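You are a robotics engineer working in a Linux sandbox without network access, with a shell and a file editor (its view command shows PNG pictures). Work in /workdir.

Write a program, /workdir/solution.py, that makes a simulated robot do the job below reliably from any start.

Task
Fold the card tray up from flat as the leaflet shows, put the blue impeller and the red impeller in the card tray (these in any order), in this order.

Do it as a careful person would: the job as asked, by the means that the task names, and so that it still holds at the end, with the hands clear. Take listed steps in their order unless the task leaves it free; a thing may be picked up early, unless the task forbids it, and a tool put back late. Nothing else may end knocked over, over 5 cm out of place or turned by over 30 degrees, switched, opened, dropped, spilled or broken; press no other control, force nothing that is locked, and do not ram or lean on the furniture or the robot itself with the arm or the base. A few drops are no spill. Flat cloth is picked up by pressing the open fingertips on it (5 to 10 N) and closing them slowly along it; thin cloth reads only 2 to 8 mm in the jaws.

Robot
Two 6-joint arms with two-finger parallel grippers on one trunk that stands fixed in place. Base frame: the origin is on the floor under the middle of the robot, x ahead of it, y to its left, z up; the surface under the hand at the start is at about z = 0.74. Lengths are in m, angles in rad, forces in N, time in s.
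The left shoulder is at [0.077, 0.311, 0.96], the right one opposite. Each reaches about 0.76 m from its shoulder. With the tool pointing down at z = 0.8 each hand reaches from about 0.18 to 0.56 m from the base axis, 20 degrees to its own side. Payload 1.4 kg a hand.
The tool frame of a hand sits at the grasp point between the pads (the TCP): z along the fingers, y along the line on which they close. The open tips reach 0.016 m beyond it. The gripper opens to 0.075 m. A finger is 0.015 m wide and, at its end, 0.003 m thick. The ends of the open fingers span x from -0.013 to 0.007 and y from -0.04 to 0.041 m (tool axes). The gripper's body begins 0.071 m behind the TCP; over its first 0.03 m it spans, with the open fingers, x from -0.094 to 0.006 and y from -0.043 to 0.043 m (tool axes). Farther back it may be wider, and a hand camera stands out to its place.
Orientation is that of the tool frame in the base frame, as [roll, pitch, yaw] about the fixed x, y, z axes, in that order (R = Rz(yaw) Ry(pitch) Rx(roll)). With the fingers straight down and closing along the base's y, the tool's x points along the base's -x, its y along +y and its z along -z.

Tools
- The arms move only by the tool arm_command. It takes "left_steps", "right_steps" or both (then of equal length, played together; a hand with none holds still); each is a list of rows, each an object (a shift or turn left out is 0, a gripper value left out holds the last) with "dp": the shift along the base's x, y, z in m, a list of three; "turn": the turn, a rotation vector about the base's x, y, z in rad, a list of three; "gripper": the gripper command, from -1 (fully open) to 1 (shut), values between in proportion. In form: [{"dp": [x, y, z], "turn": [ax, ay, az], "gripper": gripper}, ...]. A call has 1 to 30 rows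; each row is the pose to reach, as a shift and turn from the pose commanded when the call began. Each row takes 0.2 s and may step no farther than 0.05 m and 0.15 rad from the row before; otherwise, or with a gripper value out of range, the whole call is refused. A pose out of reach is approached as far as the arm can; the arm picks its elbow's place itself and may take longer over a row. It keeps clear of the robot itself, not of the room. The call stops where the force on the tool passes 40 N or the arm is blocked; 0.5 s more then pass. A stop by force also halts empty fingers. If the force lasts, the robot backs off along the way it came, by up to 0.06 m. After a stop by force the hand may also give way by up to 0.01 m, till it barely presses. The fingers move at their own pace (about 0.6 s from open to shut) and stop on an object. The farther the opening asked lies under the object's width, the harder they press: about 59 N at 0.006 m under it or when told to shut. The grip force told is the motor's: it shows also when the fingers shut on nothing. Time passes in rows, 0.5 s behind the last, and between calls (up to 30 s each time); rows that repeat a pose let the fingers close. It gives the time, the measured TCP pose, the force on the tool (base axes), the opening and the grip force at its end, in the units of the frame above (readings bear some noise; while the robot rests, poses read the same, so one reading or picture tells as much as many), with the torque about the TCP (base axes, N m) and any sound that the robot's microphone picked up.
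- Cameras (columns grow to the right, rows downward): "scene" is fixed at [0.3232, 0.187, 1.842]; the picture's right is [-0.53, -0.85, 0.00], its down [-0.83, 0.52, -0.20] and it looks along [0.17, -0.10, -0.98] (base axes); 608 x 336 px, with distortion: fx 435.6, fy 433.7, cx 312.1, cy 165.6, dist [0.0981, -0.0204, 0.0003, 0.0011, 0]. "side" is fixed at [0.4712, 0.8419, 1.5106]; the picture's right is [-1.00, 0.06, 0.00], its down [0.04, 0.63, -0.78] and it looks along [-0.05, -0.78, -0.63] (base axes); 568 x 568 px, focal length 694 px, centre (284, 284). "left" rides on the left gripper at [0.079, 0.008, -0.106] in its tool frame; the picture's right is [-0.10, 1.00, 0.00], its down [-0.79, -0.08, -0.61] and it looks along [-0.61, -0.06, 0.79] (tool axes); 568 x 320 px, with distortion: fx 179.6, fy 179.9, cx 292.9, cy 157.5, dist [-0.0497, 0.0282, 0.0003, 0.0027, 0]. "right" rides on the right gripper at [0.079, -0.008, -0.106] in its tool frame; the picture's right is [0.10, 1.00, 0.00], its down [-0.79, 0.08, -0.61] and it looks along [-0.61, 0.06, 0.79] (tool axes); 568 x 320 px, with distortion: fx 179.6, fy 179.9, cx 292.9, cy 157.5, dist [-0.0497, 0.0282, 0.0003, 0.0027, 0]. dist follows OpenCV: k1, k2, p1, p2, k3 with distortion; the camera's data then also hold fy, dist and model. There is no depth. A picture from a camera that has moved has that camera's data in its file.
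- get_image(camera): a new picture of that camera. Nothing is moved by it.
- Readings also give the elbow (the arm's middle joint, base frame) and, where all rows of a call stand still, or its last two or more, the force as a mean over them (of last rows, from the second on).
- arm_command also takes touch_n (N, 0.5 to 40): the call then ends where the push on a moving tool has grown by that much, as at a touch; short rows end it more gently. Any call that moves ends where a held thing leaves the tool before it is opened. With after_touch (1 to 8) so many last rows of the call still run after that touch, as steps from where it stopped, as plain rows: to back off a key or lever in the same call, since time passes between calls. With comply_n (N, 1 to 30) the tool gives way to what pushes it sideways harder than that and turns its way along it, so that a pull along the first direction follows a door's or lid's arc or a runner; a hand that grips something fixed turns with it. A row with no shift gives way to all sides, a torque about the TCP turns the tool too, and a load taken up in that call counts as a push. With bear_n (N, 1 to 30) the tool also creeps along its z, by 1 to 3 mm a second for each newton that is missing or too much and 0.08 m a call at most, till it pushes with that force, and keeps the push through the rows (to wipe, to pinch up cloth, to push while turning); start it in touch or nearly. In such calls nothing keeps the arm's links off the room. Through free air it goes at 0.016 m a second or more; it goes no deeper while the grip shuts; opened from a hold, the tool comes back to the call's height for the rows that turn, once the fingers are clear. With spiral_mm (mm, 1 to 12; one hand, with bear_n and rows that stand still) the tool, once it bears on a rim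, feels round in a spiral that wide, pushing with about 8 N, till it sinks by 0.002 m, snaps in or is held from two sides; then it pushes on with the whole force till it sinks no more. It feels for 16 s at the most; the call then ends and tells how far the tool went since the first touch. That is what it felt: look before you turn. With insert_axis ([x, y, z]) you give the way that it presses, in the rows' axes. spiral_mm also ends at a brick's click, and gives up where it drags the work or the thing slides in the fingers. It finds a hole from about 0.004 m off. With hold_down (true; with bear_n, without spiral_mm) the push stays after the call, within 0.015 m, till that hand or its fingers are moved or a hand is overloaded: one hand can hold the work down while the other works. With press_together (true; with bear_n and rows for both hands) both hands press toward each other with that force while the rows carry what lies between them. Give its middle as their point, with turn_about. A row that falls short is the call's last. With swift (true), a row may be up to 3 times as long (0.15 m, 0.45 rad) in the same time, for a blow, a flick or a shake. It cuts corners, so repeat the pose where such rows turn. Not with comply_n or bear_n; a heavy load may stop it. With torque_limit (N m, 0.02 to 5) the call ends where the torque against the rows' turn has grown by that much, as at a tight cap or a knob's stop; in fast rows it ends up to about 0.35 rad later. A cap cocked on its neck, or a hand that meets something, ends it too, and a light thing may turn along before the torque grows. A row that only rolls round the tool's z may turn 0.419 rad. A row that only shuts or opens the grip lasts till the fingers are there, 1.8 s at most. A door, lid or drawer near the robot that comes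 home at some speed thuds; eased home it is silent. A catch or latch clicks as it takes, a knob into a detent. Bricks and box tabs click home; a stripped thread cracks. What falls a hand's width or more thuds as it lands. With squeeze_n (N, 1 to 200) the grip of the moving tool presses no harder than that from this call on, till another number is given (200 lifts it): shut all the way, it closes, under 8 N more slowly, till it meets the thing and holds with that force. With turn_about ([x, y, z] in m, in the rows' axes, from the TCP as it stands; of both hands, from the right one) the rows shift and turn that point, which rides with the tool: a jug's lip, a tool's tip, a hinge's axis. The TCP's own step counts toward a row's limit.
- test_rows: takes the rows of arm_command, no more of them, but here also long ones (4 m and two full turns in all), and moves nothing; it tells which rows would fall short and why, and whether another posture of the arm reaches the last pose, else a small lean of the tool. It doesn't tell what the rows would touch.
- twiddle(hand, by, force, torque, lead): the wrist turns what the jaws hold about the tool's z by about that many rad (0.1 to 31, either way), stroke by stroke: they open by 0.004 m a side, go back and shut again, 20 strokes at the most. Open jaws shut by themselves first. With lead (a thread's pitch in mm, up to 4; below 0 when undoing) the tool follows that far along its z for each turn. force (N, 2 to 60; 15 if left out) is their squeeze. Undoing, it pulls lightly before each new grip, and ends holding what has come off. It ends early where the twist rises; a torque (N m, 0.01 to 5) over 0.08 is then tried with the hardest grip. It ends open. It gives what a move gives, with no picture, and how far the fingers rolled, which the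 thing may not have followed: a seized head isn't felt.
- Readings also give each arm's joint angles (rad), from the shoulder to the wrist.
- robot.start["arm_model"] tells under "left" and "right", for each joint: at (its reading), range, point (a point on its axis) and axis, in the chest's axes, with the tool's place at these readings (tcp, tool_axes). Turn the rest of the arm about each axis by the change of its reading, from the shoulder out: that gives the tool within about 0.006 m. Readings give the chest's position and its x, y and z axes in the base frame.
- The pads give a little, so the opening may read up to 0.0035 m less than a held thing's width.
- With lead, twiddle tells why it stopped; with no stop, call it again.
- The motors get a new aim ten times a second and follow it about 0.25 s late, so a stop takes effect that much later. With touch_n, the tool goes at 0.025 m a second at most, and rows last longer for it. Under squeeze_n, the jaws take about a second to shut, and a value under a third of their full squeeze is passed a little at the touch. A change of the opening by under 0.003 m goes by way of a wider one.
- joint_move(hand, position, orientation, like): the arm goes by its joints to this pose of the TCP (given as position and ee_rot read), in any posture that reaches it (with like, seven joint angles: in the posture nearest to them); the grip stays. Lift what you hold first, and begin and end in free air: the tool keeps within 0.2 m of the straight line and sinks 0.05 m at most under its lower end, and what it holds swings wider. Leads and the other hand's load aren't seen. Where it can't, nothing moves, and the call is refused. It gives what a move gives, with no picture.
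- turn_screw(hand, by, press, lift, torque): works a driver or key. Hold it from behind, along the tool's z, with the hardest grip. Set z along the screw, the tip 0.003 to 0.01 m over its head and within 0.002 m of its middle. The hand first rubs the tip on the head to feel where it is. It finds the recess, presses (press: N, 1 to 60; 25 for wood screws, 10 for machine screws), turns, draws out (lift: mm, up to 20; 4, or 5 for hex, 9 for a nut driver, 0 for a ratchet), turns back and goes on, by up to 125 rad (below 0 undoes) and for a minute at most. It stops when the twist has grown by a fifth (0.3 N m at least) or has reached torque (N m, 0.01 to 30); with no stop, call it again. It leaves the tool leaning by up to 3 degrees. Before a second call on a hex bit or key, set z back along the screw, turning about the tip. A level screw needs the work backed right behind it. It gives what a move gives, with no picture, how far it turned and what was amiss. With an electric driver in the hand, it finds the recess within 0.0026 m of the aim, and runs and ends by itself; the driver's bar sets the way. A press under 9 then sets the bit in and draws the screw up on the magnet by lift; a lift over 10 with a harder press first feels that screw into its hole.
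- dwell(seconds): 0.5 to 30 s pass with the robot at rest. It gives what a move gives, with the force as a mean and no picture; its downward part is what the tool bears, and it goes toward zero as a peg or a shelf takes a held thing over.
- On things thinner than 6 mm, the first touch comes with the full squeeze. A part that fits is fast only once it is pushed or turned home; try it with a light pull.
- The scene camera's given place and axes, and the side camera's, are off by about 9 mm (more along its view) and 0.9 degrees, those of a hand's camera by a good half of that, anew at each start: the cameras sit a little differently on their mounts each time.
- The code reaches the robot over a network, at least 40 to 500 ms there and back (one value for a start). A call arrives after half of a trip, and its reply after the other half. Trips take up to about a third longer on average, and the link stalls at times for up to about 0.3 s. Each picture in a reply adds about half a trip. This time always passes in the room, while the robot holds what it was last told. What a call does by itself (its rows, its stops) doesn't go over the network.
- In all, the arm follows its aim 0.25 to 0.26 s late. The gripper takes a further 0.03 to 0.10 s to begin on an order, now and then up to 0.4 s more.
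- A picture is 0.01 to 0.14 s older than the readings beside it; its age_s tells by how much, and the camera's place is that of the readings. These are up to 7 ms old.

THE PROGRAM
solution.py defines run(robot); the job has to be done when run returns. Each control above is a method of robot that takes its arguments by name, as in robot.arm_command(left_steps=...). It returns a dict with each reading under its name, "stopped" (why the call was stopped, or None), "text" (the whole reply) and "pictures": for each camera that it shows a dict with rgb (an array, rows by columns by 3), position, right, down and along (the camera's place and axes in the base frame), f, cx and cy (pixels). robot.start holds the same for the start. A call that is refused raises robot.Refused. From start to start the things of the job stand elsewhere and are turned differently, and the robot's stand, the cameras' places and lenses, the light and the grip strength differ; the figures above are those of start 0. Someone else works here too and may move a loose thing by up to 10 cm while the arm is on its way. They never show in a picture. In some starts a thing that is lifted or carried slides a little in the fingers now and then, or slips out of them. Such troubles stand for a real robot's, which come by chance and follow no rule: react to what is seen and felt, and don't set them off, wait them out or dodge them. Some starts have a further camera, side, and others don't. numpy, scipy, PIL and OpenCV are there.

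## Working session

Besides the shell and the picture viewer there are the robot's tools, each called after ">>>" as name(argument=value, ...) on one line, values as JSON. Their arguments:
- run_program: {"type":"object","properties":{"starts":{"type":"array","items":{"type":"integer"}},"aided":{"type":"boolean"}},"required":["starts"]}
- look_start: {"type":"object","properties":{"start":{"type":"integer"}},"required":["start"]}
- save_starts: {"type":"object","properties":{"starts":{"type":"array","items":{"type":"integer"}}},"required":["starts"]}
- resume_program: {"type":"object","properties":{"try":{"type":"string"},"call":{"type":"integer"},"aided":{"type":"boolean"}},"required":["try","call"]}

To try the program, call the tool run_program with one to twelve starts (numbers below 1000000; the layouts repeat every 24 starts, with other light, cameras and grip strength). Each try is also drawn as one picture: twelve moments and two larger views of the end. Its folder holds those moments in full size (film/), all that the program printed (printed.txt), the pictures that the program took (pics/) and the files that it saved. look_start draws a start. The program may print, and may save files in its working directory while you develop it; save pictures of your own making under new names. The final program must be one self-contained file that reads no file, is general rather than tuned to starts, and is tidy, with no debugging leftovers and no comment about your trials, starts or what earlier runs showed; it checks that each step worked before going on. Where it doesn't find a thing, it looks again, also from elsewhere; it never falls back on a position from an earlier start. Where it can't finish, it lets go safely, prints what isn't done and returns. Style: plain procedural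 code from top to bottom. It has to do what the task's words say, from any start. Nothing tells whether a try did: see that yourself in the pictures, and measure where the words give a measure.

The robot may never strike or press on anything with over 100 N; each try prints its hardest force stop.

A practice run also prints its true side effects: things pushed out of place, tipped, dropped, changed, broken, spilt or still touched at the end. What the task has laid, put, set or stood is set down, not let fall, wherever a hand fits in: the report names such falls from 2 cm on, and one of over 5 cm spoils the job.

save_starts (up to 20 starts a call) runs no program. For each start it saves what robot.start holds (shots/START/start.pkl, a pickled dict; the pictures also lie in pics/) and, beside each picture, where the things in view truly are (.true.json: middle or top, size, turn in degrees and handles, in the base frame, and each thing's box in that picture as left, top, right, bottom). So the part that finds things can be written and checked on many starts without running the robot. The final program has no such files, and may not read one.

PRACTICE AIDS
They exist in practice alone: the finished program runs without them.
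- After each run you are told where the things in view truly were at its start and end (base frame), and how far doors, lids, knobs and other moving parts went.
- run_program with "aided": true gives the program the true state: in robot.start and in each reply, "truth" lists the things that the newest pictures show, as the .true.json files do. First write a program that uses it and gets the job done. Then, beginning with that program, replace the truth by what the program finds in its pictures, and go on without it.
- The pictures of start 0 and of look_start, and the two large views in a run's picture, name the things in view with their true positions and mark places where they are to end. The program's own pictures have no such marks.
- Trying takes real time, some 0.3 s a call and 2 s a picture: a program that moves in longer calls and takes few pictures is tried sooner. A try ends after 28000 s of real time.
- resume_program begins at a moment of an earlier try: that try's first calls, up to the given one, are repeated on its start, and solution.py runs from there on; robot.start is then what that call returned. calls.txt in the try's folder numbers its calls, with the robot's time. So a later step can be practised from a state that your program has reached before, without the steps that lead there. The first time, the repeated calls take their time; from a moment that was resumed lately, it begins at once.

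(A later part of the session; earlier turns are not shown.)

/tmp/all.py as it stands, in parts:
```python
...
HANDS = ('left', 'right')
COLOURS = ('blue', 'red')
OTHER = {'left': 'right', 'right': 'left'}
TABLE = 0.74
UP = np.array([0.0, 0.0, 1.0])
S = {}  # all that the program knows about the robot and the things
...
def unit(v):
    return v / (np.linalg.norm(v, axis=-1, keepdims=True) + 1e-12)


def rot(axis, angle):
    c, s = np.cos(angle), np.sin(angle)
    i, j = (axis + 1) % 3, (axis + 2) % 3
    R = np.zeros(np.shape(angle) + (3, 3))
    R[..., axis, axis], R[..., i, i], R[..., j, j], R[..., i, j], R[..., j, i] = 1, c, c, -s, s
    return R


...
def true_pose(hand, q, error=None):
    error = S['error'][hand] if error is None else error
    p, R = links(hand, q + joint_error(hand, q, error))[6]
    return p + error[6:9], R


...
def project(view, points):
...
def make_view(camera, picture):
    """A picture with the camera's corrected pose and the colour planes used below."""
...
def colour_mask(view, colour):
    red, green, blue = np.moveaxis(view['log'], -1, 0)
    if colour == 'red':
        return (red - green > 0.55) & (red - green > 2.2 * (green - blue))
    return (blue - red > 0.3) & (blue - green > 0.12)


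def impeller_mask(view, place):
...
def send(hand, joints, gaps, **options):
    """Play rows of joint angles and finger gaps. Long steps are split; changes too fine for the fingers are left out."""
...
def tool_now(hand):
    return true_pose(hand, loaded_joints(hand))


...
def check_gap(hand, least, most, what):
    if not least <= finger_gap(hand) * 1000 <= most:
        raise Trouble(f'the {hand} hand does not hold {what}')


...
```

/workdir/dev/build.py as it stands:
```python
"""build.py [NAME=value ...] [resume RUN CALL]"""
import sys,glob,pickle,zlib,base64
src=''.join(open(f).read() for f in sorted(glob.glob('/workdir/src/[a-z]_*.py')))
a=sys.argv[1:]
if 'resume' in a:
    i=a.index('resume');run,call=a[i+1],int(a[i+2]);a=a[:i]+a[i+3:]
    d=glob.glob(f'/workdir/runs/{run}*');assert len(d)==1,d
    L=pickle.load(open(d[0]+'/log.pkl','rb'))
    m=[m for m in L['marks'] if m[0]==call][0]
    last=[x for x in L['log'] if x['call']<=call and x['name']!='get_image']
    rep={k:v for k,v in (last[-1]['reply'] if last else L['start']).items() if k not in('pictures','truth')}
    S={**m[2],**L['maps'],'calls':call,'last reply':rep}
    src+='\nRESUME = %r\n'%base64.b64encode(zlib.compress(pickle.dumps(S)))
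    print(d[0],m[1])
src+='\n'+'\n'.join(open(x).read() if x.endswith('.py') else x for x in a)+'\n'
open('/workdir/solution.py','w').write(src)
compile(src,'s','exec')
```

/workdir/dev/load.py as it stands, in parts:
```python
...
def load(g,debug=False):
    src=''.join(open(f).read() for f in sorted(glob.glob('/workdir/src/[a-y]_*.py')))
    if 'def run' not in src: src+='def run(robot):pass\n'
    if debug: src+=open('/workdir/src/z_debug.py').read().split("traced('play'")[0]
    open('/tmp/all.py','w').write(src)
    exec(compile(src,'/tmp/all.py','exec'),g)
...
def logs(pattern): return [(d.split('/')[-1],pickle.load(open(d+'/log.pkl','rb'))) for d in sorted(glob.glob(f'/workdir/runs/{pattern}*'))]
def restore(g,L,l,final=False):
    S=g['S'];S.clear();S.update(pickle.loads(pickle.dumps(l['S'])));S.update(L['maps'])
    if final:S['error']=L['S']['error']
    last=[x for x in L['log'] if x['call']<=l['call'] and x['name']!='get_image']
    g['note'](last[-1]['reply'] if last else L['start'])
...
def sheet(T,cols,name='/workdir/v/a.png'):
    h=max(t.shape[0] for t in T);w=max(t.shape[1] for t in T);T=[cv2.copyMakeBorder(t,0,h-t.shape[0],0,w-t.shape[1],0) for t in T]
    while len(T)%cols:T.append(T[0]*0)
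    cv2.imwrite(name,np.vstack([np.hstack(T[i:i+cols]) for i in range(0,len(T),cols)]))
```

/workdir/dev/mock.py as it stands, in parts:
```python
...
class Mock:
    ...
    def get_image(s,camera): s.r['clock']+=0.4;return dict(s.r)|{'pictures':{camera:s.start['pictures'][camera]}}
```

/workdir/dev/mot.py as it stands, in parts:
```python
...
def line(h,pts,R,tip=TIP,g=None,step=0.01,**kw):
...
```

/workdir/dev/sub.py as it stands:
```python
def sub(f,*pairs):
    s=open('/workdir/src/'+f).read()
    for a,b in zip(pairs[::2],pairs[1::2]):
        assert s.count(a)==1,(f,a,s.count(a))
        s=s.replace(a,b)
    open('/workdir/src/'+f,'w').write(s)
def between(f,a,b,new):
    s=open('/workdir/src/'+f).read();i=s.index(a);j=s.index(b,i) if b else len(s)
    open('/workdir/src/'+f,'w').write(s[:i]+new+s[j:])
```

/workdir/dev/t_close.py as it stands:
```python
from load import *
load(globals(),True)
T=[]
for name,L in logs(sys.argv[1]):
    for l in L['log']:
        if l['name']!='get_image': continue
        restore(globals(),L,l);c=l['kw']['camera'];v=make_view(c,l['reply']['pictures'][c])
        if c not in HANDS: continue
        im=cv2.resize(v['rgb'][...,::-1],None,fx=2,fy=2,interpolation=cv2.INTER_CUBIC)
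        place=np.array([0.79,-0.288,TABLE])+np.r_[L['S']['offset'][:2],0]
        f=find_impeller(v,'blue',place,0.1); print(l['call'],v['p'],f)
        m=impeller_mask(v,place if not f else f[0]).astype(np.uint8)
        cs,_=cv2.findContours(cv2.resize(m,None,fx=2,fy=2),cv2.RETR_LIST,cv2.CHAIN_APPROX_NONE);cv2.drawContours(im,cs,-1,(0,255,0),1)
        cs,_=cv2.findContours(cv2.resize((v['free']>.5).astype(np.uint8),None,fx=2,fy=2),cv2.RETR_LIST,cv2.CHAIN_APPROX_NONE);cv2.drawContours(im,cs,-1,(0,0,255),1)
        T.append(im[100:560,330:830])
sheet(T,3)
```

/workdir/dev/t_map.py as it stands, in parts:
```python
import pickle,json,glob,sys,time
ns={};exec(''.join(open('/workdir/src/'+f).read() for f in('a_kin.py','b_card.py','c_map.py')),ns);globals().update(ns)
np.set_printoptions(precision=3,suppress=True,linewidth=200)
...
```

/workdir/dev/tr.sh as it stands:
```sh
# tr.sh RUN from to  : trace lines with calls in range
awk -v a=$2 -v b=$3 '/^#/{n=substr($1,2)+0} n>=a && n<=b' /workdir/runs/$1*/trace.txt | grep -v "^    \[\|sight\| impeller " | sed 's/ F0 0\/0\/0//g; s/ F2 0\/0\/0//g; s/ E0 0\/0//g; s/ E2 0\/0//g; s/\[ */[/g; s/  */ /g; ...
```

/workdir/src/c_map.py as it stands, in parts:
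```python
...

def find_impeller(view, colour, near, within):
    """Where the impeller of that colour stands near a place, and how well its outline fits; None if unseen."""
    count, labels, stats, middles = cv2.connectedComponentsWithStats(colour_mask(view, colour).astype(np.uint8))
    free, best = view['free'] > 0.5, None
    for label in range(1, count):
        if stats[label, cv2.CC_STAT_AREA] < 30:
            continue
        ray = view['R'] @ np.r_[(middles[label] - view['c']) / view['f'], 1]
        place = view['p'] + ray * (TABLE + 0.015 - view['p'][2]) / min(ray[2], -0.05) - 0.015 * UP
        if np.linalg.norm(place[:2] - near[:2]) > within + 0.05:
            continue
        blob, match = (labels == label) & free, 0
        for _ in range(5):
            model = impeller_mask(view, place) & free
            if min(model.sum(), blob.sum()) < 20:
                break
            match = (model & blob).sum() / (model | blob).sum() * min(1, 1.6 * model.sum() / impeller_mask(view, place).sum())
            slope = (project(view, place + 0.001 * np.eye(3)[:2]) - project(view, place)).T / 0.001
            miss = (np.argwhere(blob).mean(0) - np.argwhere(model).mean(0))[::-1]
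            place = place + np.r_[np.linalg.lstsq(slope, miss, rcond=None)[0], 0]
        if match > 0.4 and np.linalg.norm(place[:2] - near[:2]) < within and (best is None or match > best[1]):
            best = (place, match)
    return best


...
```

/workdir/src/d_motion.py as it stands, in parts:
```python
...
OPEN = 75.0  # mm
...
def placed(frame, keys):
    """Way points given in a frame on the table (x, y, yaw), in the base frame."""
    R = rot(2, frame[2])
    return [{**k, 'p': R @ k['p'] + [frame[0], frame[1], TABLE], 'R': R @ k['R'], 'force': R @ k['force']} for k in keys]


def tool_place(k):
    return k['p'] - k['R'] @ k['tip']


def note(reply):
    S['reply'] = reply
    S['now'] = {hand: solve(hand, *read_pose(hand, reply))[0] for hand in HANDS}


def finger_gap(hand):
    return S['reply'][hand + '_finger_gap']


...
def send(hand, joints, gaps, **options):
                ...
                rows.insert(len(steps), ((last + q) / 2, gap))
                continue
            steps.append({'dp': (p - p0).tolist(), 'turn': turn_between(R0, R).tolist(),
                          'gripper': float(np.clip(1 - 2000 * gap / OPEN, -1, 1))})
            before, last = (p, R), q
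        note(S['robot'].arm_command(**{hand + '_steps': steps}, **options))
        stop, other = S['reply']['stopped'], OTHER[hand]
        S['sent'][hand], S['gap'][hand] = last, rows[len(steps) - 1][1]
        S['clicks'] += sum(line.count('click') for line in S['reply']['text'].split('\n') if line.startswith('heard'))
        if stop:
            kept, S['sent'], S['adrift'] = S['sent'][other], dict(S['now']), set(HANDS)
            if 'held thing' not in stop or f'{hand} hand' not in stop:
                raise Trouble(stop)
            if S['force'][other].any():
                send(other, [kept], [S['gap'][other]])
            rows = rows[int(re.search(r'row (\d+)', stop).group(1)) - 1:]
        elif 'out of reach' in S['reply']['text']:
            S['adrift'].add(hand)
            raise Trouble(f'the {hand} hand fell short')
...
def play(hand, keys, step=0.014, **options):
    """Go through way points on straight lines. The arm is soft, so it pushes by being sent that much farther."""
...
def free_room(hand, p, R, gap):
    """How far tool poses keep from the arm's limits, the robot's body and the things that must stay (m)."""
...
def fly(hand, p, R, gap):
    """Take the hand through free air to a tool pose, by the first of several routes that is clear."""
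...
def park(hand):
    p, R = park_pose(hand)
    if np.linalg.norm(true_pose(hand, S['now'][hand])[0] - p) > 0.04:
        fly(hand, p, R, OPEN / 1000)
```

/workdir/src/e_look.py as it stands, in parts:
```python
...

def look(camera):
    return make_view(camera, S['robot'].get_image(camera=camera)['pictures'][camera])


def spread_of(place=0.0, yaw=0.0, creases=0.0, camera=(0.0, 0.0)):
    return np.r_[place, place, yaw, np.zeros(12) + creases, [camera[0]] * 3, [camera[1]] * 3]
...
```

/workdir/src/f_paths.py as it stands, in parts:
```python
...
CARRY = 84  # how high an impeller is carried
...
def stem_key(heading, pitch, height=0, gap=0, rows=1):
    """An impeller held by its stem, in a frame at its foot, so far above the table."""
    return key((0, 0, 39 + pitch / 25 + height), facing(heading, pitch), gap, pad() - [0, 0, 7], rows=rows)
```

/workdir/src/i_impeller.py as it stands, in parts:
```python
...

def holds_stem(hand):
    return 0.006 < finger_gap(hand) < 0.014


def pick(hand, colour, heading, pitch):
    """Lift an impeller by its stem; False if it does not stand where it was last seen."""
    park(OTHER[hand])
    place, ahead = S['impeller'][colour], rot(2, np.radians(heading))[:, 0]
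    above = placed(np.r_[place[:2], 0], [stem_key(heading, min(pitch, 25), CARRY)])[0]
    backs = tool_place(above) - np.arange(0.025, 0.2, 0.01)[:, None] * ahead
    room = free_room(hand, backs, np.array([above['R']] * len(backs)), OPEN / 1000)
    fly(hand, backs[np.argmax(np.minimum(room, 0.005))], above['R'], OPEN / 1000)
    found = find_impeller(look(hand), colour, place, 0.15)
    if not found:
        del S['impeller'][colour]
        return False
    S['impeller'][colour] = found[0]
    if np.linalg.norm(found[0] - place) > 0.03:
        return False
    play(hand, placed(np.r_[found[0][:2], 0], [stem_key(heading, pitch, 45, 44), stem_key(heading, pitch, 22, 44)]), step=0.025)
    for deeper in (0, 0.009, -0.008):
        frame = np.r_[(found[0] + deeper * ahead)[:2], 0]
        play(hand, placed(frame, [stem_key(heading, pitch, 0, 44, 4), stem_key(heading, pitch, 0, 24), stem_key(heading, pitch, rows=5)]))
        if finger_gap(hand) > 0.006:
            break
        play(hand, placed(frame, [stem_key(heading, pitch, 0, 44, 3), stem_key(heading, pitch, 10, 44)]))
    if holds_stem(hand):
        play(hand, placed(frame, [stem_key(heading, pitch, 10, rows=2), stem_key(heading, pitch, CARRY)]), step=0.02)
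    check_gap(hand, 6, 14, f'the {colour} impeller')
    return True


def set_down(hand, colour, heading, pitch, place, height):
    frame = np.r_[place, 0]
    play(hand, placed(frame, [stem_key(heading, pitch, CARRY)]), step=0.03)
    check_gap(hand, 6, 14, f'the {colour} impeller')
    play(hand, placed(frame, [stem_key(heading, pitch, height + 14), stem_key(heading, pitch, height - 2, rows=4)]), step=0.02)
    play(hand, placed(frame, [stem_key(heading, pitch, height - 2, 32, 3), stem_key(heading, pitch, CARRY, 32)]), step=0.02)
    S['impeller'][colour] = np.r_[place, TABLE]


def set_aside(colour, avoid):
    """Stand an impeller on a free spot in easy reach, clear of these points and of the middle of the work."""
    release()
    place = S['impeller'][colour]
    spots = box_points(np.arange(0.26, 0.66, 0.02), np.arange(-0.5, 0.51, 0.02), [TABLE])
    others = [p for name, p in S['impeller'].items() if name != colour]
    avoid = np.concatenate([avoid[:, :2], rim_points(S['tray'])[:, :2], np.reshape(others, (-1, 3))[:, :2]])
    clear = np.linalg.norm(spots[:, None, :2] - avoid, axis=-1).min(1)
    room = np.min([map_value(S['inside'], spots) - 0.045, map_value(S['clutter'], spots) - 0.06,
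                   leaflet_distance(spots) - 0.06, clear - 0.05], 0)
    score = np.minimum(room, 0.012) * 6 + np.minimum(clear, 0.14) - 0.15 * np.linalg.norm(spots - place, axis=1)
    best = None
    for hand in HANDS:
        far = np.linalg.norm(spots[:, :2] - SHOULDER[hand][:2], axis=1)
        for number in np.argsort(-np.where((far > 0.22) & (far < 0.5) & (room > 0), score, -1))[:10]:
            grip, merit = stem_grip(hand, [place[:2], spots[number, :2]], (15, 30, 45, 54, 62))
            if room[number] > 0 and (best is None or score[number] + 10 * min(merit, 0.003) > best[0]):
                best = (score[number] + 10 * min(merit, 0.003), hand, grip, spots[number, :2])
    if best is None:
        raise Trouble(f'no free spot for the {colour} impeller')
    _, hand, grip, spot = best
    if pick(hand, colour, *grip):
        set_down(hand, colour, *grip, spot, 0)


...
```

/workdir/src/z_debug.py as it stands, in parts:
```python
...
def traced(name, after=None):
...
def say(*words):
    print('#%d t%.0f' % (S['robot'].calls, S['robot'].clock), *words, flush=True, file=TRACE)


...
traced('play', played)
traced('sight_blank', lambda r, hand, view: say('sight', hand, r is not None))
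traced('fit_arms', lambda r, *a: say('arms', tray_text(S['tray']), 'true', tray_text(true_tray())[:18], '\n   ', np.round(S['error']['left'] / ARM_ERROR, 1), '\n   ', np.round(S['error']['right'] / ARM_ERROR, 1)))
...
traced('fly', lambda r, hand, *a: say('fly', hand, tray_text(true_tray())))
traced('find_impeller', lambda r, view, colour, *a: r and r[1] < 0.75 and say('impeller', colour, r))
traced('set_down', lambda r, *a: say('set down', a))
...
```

View /workdir/v/a.png

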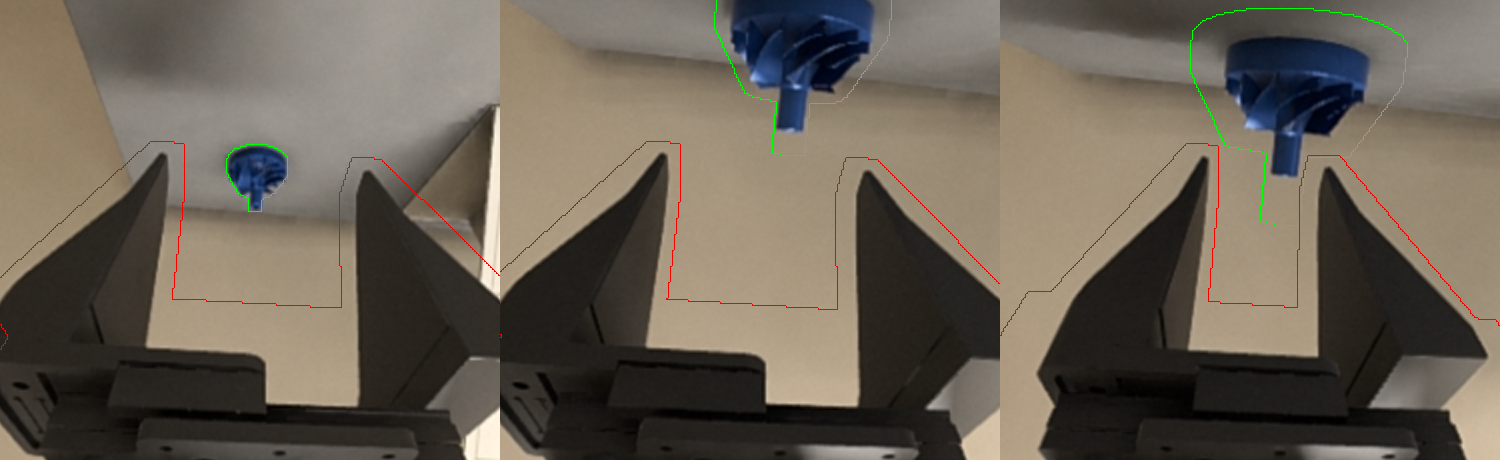

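```bash
cd /workdir/dev; python3 - <<'E'
from sub import *
sub('c_map.py','''def find_impeller(view, colour, near, within):
    """Where the impeller of that colour stands near a place, and how well its outline fits; None if unseen."""
''','''def find_impeller(view, colour, near, within, close=False):
    """Where the impeller of that colour stands near a place, and how well its outline fits; None if unseen.

    From close by, its size in the picture tells its distance; otherwise it is taken to stand on the table."""
''','''    free, best = view['free'] > 0.5, None
''','''    free, best, axes = view['free'] > 0.5, None, view['R'].T[:2] if close else np.eye(3)[:2]
''','''        if np.linalg.norm(place[:2] - near[:2]) > within + 0.05:
''','''        if close:
            place = view['p'] + unit(ray) * np.linalg.norm(near - view['p']) - 0.015 * UP
        if np.linalg.norm(place[:2] - near[:2]) > within + 0.05:
''','''            slope = (project(view, place + 0.001 * np.eye(3)[:2]) - project(view, place)).T / 0.001
''','''            slope = (project(view, place + 0.001 * axes) - project(view, place)).T / 0.001
''','''            place = place + np.r_[np.linalg.lstsq(slope, miss, rcond=None)[0], 0]
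''','''            place = place + np.linalg.lstsq(slope, miss, rcond=None)[0] @ axes
            if close:
                place = place + (place + 0.015 * UP - view['p']) * (np.sqrt(model.sum() / blob.sum()) - 1)
''')
E
sed -i "s/f=find_impeller(v,'blue',place,0.1)/f=find_impeller(v,'blue',place,0.1,True)/; s/im\[100:560,330:830\]/cv2.resize(im[40:360,450:750],None,fx=1.6,fy=1.6)/" t_close.py; python3 t_close.py 051
```

```text
370 [ 0.507 -0.301  0.935] (array([ 0.813, -0.28 ,  0.715]), np.float64(0.9136212624584718))
372 [ 0.638 -0.294  0.789] (array([ 0.796, -0.271,  0.729]), np.float64(0.9437589670014347))
375 [ 0.641 -0.293  0.768] (array([ 0.797, -0.271,  0.729]), np.float64(0.9425250242169841))
```

View /workdir/v/a.png

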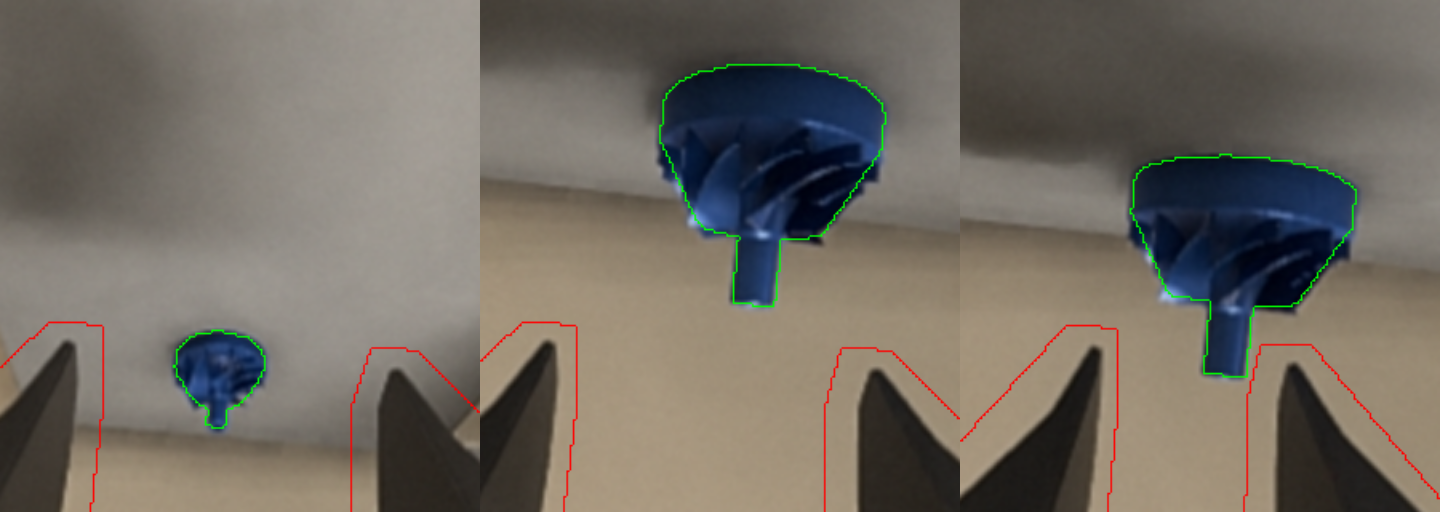

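```bash
cd /workdir/dev; python3 - <<'E'
import pickle,cv2,numpy as np,glob,json
L=pickle.load(open('../runs/051_start1/log.pkl','rb'))
T=[l['reply']['pictures']['side']['rgb'][...,::-1] for l in L['log'] if l['kw'].get('camera')=='side']
cv2.imwrite('../v/a.png',np.hstack([cv2.resize(t[60:300,0:260],None,fx=3,fy=3,interpolation=cv2.INTER_CUBIC) for t in T]))
for s in range(24):
    f=glob.glob(f'../shots/{s}/**/*scene*.true.json',recursive=True)
    if not f: continue
    d=json.load(open(f[0])); d=d if isinstance(d,list) else d.get('things',d)
    print(s,[ (x['name'][0],round(min(np.hypot(x['centre'][0]-0.06,x['centre'][1]-y) for y in(0.3,-0.3)),3)) for x in d if x['name'].endswith('impeller')],end='; ')
E
```

```text
0 [('b', np.float64(0.397)), ('r', np.float64(0.546))]; 1 [('b', np.float64(0.73)), ('r', np.float64(0.278))]; 2 [('b', np.float64(0.356)), ('r', np.float64(0.573))]; 3 [('b', np.float64(0.292)), ('r', np.float64(0.6))]; 4 [('b', np.float64(0.335)), ('r', np.float64(0.277))]; 5 [('b', np.float64(0.458)), ('r', np.float64(0.599))]; 6 [('b', np.float64(0.528)), ('r', np.float64(0.32))]; 7 [('b', np.float64(0.385)), ('r', np.float64(0.67))]; 8 [('b', np.float64(0.31)), ('r', np.float64(0.536))]; 9 [('b', np.float64(0.298)), ('r', np.float64(0.463))]; 10 [('b', np.float64(0.556)), ('r', np.float64(0.227))]; 11 [('b', np.float64(0.323)), ('r', np.float64(0.54))]; 12 [('b', np.float64(0.47)), ('r', np.float64(0.285))]; 13 [('b', np.float64(0.25)), ('r', np.float64(0.549))]; 14 [('b', np.float64(0.451)), ('r', np.float64(0.684))]; 15 [('b', np.float64(0.551)), ('r', np.float64(0.268))]; 16 [('b', np.float64(0.671)), ('r', np.float64(0.241))]; 17 [('b', np.float64(0.223)), ('r', np.float64(0.521))]; 18 [('b', np.float64(0.42)), ('r', np.float64(0.548))]; 19 [('b',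 np.float64(0.189)), ('r', np.float64(0.587))]; 20 [('b', np.float64(0.418)), ('r', np.float64(0.595))]; 21 [('b', np.float64(0.261)), ('r', np.float64(0.563))]; 22 [('b', np.float64(0.373)), ('r', np.float64(0.593))]; 23 [('b', np.float64(0.515)), ('r', np.float64(0.621))]; 
```

View /workdir/v/a.png

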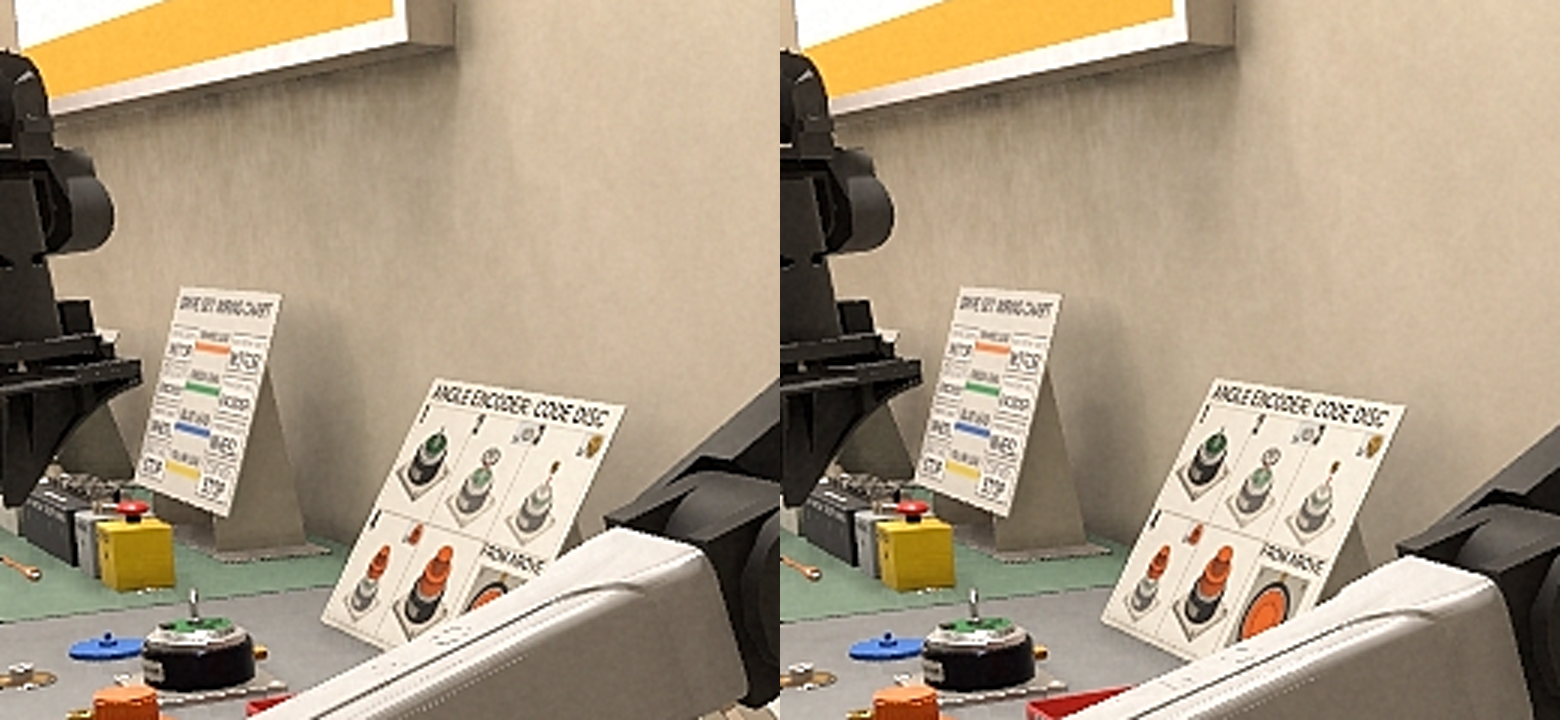

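```bash
cd /workdir/dev; python3 - <<'E'
from sub import *
between('i_impeller.py','def holds_stem(hand):','def set_down','''def pick(hand, colour, heading, pitch):
    """Lift an impeller by its stem; False if it does not stand where it was last seen."""
    def go(*steps, **options):
        rise = (place[2] - TABLE - S['height error'][hand]) * 1000
        play(hand, placed(np.r_[place[:2], 0], [stem_key(heading, pitch, rise + height, *rest) for height, *rest in steps]), **options)

    park(OTHER[hand])
    place = S['impeller'][colour]
    above = placed(np.r_[place[:2], 0], [stem_key(heading, min(pitch, 25), CARRY)])[0]
    backs = tool_place(above) - np.arange(0.025, 0.2, 0.01)[:, None] * rot(2, np.radians(heading))[:, 0]
    room = free_room(hand, backs, np.array([above['R']] * len(backs)), OPEN / 1000)
    fly(hand, backs[np.argmax(np.minimum(room, 0.005))], above['R'], OPEN / 1000)
    found = find_impeller(look(hand), colour, place, 0.15)
    if not found:
        del S['impeller'][colour]
        return False
    S['impeller'][colour] = found[0]
    if np.linalg.norm(found[0] - place) > 0.03:
        return False
    place = found[0]
    go((50, OPEN), step=0.025)
    for _ in range(3):
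        go((26, OPEN, 2), step=0.025)
        found = find_impeller(look(hand), colour, place, 0.04, close=True)
        if not found:
            go((CARRY, OPEN), step=0.025)
            return False
        place = np.r_[found[0][:2], np.clip(found[0][2], TABLE - 0.015, TABLE + 0.015)]
        go((22, 44, 2), (0, 44, 4), (0, 24), (0, 0, 5))
        if 0.006 < finger_gap(hand) < 0.014:
            go((10, 0, 2), (CARRY, 0), step=0.02)
            break
        go((0, OPEN, 3))
    check_gap(hand, 6, 14, f'the {colour} impeller')
    return True


''')
sub('i_impeller.py','(15, 30, 45, 54, 62)','(15, 30, 45, 54, 62, 66)')
sub('f_paths.py','39 + pitch / 25 + height','39 + (pitch / 26)**2 + height')
sub('z_debug.py',"lambda r, view, colour, *a: r and r[1] < 0.75 and say('impeller', colour, r)","lambda r, view, colour, near, *a, close=False: say('close look', colour, r and (np.round((r[0] - near) * 1000), round(r[1], 2))) if close else r and r[1] < 0.75 and say('impeller', colour, r)")
sub('e_look.py','''def look(camera):
    return make_view(camera, S['robot'].get_image(camera=camera)['pictures'][camera])
''','''def look(camera):
    reply = S['robot'].get_image(camera=camera)
    listen(reply)
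    return make_view(camera, reply['pictures'][camera])
''')
sub('d_motion.py','''def note(reply):
    S['reply'] = reply
''','''def listen(reply):
    S['clicks'] += sum(line.count('click') for line in reply['text'].split('\\n') if line.startswith('heard'))


def note(reply):
    listen(reply)
    S['reply'] = reply
''','''        S['clicks'] += sum(line.count('click') for line in S['reply']['text'].split('\\n') if line.startswith('heard'))
''','')
E
cd ..; python3 - <<'E'
import pickle
L=pickle.load(open('runs/048_start1/log.pkl','rb'));print(L['start'].keys(), repr(L['start'].get('text'))[:100])
E
python3 dev/build.py resume 048_start1 365
```

```text
dict_keys(['stopped', 'text', 'clock', 'left_position', 'left_ee_rot', 'left_ft_force', 'left_wrist_torque', 'left_finger_gap', 'left_finger_force', 'left_joint angles', 'left_elbow', 'right_position', 'right_ee_rot', 'right_ft_force', 'right_wrist_torque', 'right_finger_gap', 'right_finger_force', 'right_joint angles', 'right_elbow', 'chest position', 'chest axes', 'truth', 'pictures', 'arm_model']) 'clock: 0.0\nleft_position: [0.3552, 0.2401, 0.9533]\nleft_ee_rot: [3.136, 0.011, 3.141]\nleft_ft_fo
/workdir/runs/048_start1 blue
```

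>>> resume_program(try="048_start1", call=365, aided=true)

```text
start 1: the program ran to its end; ended at 748 s after 55 calls; force stops 0; side effects: none; picture: runs/052_start1/film.png
truly, at the start (base frame, m): card tray middle [0.511, 0.163, 0.741], turned -76.0 degrees; blue impeller middle [0.79, -0.288, 0.763], turned -27.0 degrees; card tray inside top [0.515, 0.164, 0.743], turned -76.0 degrees; red impeller middle [0.337, 0.317, 0.763], turned 174.0 degrees; card tray left front ear middle [0.395, 0.261, 0.741], turned to 0.0 degrees (shut 90.0, open 0.0); card tray front wall middle [0.423, 0.142, 0.741], turned to 0.0 degrees (shut 90.0, open 0.0); card tray left outer wall middle [0.481, 0.287, 0.741], turned to 0.0 degrees (shut 90.0, open 0.0); card tray left wall top middle [0.473, 0.319, 0.741], turned to 0.0 degrees (shut 90.0, open 0.0); card tray left inner wall middle [0.465, 0.35, 0.741], turned to 0.0 degrees (shut 90.0, open 0.0); card tray right front ear middle [0.453, 0.023, 0.741], turned to 0.0 degrees (shut 90.0, open 0.0); card tray left back ear middle [0.569, 0.303, 0.741], turned to 0.0 degrees (shut 90.0, open 0.0); new disc middle [0.51, 0.44, 0.748], turned -82.0 degrees; card tray back wall middle [0.599, 0.185, 0.741], turned to 0.0 degrees (shut 90.0, open 0.0); card tray right outer wall middle [0.541, 0.039, 0.741], turned to 0.0 degrees (shut 90.0, open 0.0); card tray right wall top middle [0.549, 0.008, 0.741], turned to 0.0 degrees (shut 90.0, open 0.0); card tray right inner wall middle [0.556, -0.023, 0.741], turned to 0.0 degrees (shut 90.0, open 0.0)
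truly, at the end (base frame, m): card tray middle [0.39, -0.007, 0.741], turned -98.0 degrees; blue impeller middle [0.367, -0.047, 0.766], turned -21.0 degrees; card tray inside top [0.394, -0.008, 0.743], turned -98.0 degrees; red impeller middle [0.383, 0.036, 0.766], turned -177.0 degrees; new disc middle [0.51, 0.44, 0.748], turned -82.0 degrees; card tray right inner wall middle [0.364, -0.19, 0.766], turned to -0.7 degrees (shut 90.0, open 0.0); scrap tray middle [0.515, 0.61, 0.752], turned -90.0 degrees; card tray right wall top middle [0.368, -0.165, 0.748], turned to 32.0 degrees (shut 90.0, open 0.0)
truly, parts that move: card tray left front ear turns from 90 (shut) to 0 (open) degrees: 0 at the start, 0 to 0 on the way, 0 at the end; card tray front wall turns from 90 (shut) to 0 (open) degrees: 0 at the start, 0 to 88.7 on the way, 88.7 at the end; card tray left outer wall turns from 90 (shut) to 0 (open) degrees: 0 at the start, 0 to 89.6 on the way, 89.6 at the end; card tray left wall top turns from 90 (shut) to 0 (open) degrees: 0 at the start, 0 to 80.5 on the way, 80.5 at the end; card tray left inner wall turns from 90 (shut) to 0 (open) degrees: 0 at the start, 0 to 98.7 on the way, 98.7 at the end; card tray right front ear turns from 90 (shut) to 0 (open) degrees: 0 at the start, 0 to 78.1 on the way, 78.1 at the end; card tray left back ear turns from 90 (shut) to 0 (open) degrees: 0 at the start, 0 to 0 on the way, 0 at the end; card tray back wall turns from 90 (shut) to 0 (open) degrees: 0 at the start, 0 to 91.3 on the way, 91.3 at the end
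t 748 14 {('up', 1): 3, 'fetch': 2, ('up', 3): 3, ('end', 2): 3, 'blue': 3}
```

```bash
cd /workdir; bash dev/tr.sh 052 365 500 230 | sed 's/ @.*//'
```

```text
#365 t648 ==== STEP blue
#366 t650 l [55 63 33] err [-1 3 -5] F [2 1 4] gap 35.9/0
#367 t651 l [55 65 95] err [0 2 -2] F [0 0 0] gap 35.9/0
#368 t656 fly left
#369 t659 fly right
#371 t661 r go to [-225 -426 95] err [-2 1 -3] F [1 -5 -2] gap 74.9/0
#372 t662 r go to [-225 -426 71] err [-1 -3 6] F [0 -1 -1] gap 74.9/0
#373 t662 close look blue (array([17., 12., -12.]), np.float64(0.94))
#374 t666 r go to [-211 -441 34] err [0 -2 3] F [1 -4 -2] gap 10.1/60
#375 t668 r go to [-211 -441 118] err [-1 7 -21] F [0 1 2] gap 10.1/61
#376 t671 r set_down to [-255 -191 129] err [0 6 -8] F [1 -2 -1] gap 10.1/60
#377 t673 r set_down to [-255 -191 43] err [0 3 -6] F [0 0 0] gap 10.1/60
#378 t676 r set_down to [-255 -191 129] err [1 -1 2] F [0 -2 -1] gap 32.4/0
#378 t676 set down ('right', 'blue', np.float64(1.6492637906277037), 66, array([0.54, -0.28]), 0)
#378 t676 ==== -> False
#378 t676 ==== STEP blue
#379 t678 fly right
#381 t680 r go to [-261 -182 89] err [1 -1 0] F [0 0 -1] gap 74.9/0
#382 t681 r go to [-261 -182 65] err [1 0 -2] F [0 1 1] gap 74.9/0
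#383 t681 close look blue (array([4., 5., -6.]), np.float64(0.96))
#384 t685 r go to [-255 -185 33] err [-1 2 -4] F [0 0 1] gap 0.0/46
#385 t687 r go to [-255 -185 33] err [0 2 -4] F [0 0 1] gap 74.9/0
#386 t688 r go to [-255 -185 59] err [0 0 0] F [0 -1 -2] gap 74.9/0
#387 t688 close look blue (array([29., 8., -2.]), np.float64(0.96))
#388 t693 r go to [-243 -212 31] err [-1 -1 2] F [0 0 0] gap 0.0/46
#389 t694 r go to [-243 -212 31] err [0 0 -3] F [0 1 2] gap 74.9/0
#390 t696 r go to [-243 -212 57] err [0 3 -6] F [0 0 1] gap 74.9/0
#391 t696 close look blue (array([30., 5., -1.]), np.float64(0.94))
#392 t700 r go to [-234 -242 30] err [2 -4 6] F [0 0 -2] gap 10.1/60
#393 t702 r go to [-234 -242 114] err [0 3 -9] F [0 -1 0] gap 10.1/60
#395 t702 LOOK q0.86 [0 1 0] {10: (88, 4), 11: (72, 80), 12: (-2, 32)} | true
#396 t706 r set_down to [-36 0 123] err [-2 2 -4] F [0 0 2] gap 10.1/60
#397 t708 r set_down to [-36 0 40] err [-1 3 3] F [1 -1 -2] gap 10.1/60
#398 t711 r set_down to [-36 0 123] err [1 2 1] F [0 0 -1] gap 32.4/0
#398 t711 set down ('right', 'blue', np.float64(19.507468954478735), 15, array([0.379, -0.035]), 3)
#399 t715 fly right
#401 t715 LOOK q0.89 [0 1 0] {12: (-2, 32)} | true
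#401 t715 ==== -> True
#401 t715 ==== STEP red
#402 t718 fly left
#404 t720 l go to [399 146 92] err [0 0 -5] F [0 1 2] gap 74.9/0
#405 t721 l go to [399 146 68] err [-2 2 -4] F [0 0 2] gap 74.9/0
#406 t721 close look red (array([1., -1., -3.]), np.float64(0.96))
#407 t726 l go to [398 145 39] err [0 6 -7] F [-1 0 4] gap 0.0/43
#408 t727 l go to [398 145 39] err [-1 6 -7] F [-1 0 4] gap 74.9/0
#409 t728 l go to [398 145 65] err [2 1 -3] F [-1 0 0] gap 74.9/0
#410 t728 close look red (array([30., -22., -4.]), np.float64(0.95))
#411 t733 l go to [381 112 35] err [2 -3 4] F [0 -1 -4] gap 10.1/60
#412 t735 l go to [381 112 119] err [-1 2 -4] F [0 0 1] gap 10.1/60
#414 t735 LOOK q0.90 [0 1 0] {11: (69, 80), 12: (-3, 32)} | true
#415 t739 l set_down to [36 0 123] err [2 2 -6] F [0 0 1] gap 10.1/60
#416 t741 l set_down to [36 0 40] err [2 4 4] F [-1 -1 -3] gap 10.1/60
#417 t744 l set_down to [36 0 123] err [0 1 -1] F [0 0 0] gap 32.4/0
#417 t744 set down ('left', 'red', np.float64(-39.41164671763005), 15, array([0.39 , 0.036]), 3)
#418 t748 fly left
#420 t748 LOOK q0.90 [0 1 0] {12: (-3, 32)} | true
#420 t748 ==== -> True
#420 t748 end; wall 131 s, cpu 2 s 01:05:00
```

```bash
cd /workdir/dev; cat > t_close.py <<'E'
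from load import *
load(globals(),True)
T=[]
for name,L in logs(sys.argv[1]):
    log=L['log']
    for i,l in enumerate(log):
        if l['name']!='get_image' or l['kw']['camera'] not in HANDS or log[i+1]['name']=='get_image' or 'calibrated' not in l['S']['done']: continue
        restore(globals(),L,l);c=l['kw']['camera'];v=make_view(c,l['reply']['pictures'][c])
        for t in l['reply'].get('truth') or []:
            if t['name'] not in('blue impeller','red impeller'): continue
            col=t['name'].split()[0];tp=np.r_[t['centre'][:2],TABLE]
            if np.linalg.norm(tp-v['p'])>0.215: continue
            f=find_impeller(v,col,tp,0.1,True)
            if not f: print(name,l['call'],None); continue
            print(name,l['call'],c,col,tp[:2],np.round((f[0]-tp)*1000),round(f[1],2),'he %.0f'%(S['height error'][c]*1000),'dist %.0f'%(np.linalg.norm(f[0]-v['p'])*1000))
            k=4;im=cv2.resize(v['rgb'][...,::-1],None,fx=k,fy=k,interpolation=cv2.INTER_CUBIC)
            for m,cc in((impeller_mask(v,f[0]),(0,255,0)),(colour_mask(v,col),(0,255,255))):
                cs,_=cv2.findContours(cv2.resize(m.astype(np.uint8),None,fx=k,fy=k,interpolation=cv2.INTER_NEAREST),cv2.RETR_LIST,cv2.CHAIN_APPROX_NONE);cv2.drawContours(im,cs,-1,cc,1)
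            x,y=(project(v,f[0]+0.02*UP)*k).astype(int)
            T.append(im[max(y-190,0):y+190,x-190:x+190])
sheet(T[:12],4)
E
python3 t_close.py 052
```

```text
052_start1 373 right blue [ 0.79  -0.288] [  4.  18. -12.] 0.95 he 0 dist 164
052_start1 383 right blue [ 0.53 -0.29] [ 3. 11. -6.] 0.96 he 0 dist 193
052_start1 387 right blue [ 0.558 -0.282] [ 5. 11. -9.] 0.96 he 0 dist 206
052_start1 391 right blue [ 0.587 -0.278] [ 6. 12. -9.] 0.95 he 0 dist 203
052_start1 406 left red [0.308 0.408] [-6.  8. -3.] 0.95 he -2 dist 197
```

View /workdir/v/a.png

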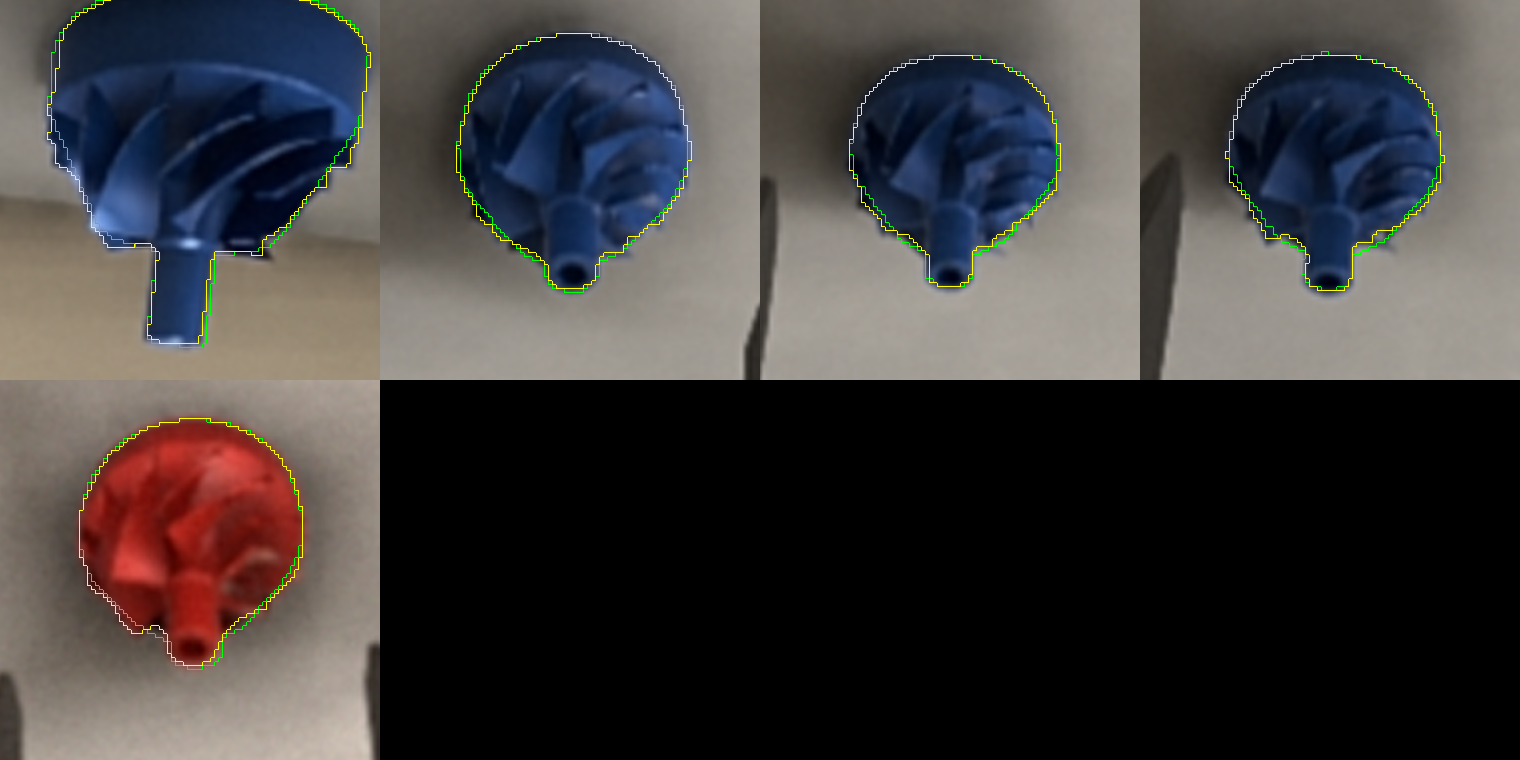

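```bash
cd /workdir/dev; python3 - <<'E'
import cv2,numpy as np
for r in (15,27,37):
    o=[]
    for k in range(20):
        m=np.zeros((200,200),np.uint8);a=np.linspace(0,2*np.pi,25);c=100+np.random.rand(2)
        p=c+r*np.c_[np.cos(a),np.sin(a)]
        cv2.fillConvexPoly(m,cv2.convexHull(np.round(p*16).astype(np.int32)),1,shift=4);o.append(np.sqrt(m.sum()/np.pi)-r)
    print(r,np.mean(o))
from sub import *
sub('c_map.py','''def find_impeller(''','''def blob_radius(view, blob):
    """The mean radius of a dark blob in pixels; its blurred rim counts by how dark it is."""
    depth = sum(sign * cv2.distanceTransform(mask.astype(np.uint8), cv2.DIST_L2, 5) for sign, mask in ((1, blob), (-1, ~blob)))
    light = view['rgb'].min(-1)
    inner, rim, outer = (light[abs(depth - middle) < half].mean() for middle, half in ((3, 0.5), (0, 2.5), (-3, 0.5)))
    return np.sqrt(((depth >= 2.5).sum() + (abs(depth) < 2.5).sum() * np.clip((outer - rim) / (outer - inner), 0.3, 0.7)) / np.pi)


def find_impeller(''','''(np.sqrt(model.sum() / blob.sum()) - 1)''','''((np.sqrt(model.sum() / np.pi) - 0.3) / blob_radius(view, blob) - 1)''')
sub('f_paths.py','39 + (pitch / 26)**2 + height','42.5 + (pitch / 40)**2 + height')
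sub('i_impeller.py','''        go((22, 44, 2), (0, 44, 4), (0, 24), (0, 0, 5))
''','''        go((22, 50, 2), (0, 50, 4))
        send(hand, [S['sent'][hand] + S['aim'][hand] - S['now'][hand]] * 9, [0.05] * 2 + [0.024] * 2 + [0] * 5)
''')
sub('z_debug.py',"traced('sight_blank'","""def sent(_, hand, *a, **kw):
    import inspect
    if inspect.stack()[2].function == 'pick':
        say('settled', np.round((tool_now(hand)[0] - true_pose(hand, S['aim'][hand])[0]) * 1000), 'gap %.1f' % (finger_gap(hand) * 1000))


traced('send', sent)
traced('sight_blank'""")
E
python3 t_close.py 052
```

```text
15 0.3822343139264726
27 0.33932585057424325
37 0.2794376485221182
052_start1 373 right blue [ 0.79  -0.288] [  2.  17. -11.] 0.94 he 0 dist 162
052_start1 383 right blue [ 0.53 -0.29] [ 2. 11. -5.] 0.96 he 0 dist 191
052_start1 387 right blue [ 0.558 -0.282] [ 2. 10. -6.] 0.94 he 0 dist 203
052_start1 391 right blue [ 0.587 -0.278] [ 4. 11. -6.] 0.93 he 0 dist 199
052_start1 406 left red [0.308 0.408] [-7.  9. -1.] 0.95 he -2 dist 195
```

```bash
cd /workdir/dev; cat > t_blob.py <<'E'
from load import *
load(globals(),True)
for d in sorted(glob.glob('/workdir/runs/048*')):
    L=pickle.load(open(d+'/log.pkl','rb'));log=L['log'];out=[]
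    for i,l in enumerate(log[:-1]):
        if l['name']!='get_image' or l['kw']['camera'] not in HANDS or log[i+1]['name']=='get_image' or 'calibrated' not in l['S']['done']: continue
        restore(globals(),L,l);c=l['kw']['camera'];v=make_view(c,l['reply']['pictures'][c])
        for col in COLOURS:
            n,lab,st,_=cv2.connectedComponentsWithStats(colour_mask(v,col).astype(np.uint8))
            if col not in S['impeller'] or np.linalg.norm(S['impeller'][col]-v['p'])>0.3: continue
            x,y=project(v,S['impeller'][col]+0.015*UP).astype(int)
            if not(0<=x<568 and 0<=y<320) or lab[y,x]==0: continue
            b=lab==lab[y,x];out.append('%s%.0f:%.2f'%(col[0],np.sqrt(b.sum()/np.pi),blob_radius(v,b)-np.sqrt(b.sum()/np.pi)))
    print(d[-7:],*out[:8])
E
python3 t_blob.py
```

```text
_start0 b22:0.19 r22:0.50
_start1 r21:0.39
_start2 r24:0.47 b21:0.16 r22:0.48
_start3 b21:0.43 r23:0.35
_start4 b22:0.07 r22:0.24
_start5 b21:0.47 r22:0.44
_start6 r21:0.65 b23:-0.19 r22:0.47
_start7 b22:0.08 r22:0.55
_start8 b21:0.06 r24:0.34
_start9 r22:0.36
```

```bash
cd /workdir/dev; python3 - <<'E'
from sub import *
between('c_map.py','def blob_radius','def find_impeller(','')
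sub('c_map.py','''                place = place + (place + 0.015 * UP - view['p']) * ((np.sqrt(model.sum() / np.pi) - 0.3) / blob_radius(view, blob) - 1)
''','''                farther = (np.sqrt(model.sum()) - 1.15) / np.sqrt(blob.sum())  # the model is drawn a pixel too wide
                place = place + (place + 0.015 * UP - view['p']) * (farther - 1)
''')
E
python3 t_close.py 052; cd ..; python3 dev/build.py resume 048_start1 365
```

```text
052_start1 373 right blue [ 0.79  -0.288] [  1.  17. -11.] 0.93 he 0 dist 161
052_start1 383 right blue [ 0.53 -0.29] [ 1. 10. -3.] 0.95 he 0 dist 189
052_start1 387 right blue [ 0.558 -0.282] [ 2. 10. -5.] 0.94 he 0 dist 202
052_start1 391 right blue [ 0.587 -0.278] [ 3. 11. -5.] 0.93 he 0 dist 198
052_start1 406 left red [0.308 0.408] [-8. 10.  1.] 0.94 he -2 dist 193
/workdir/runs/048_start1 blue
```

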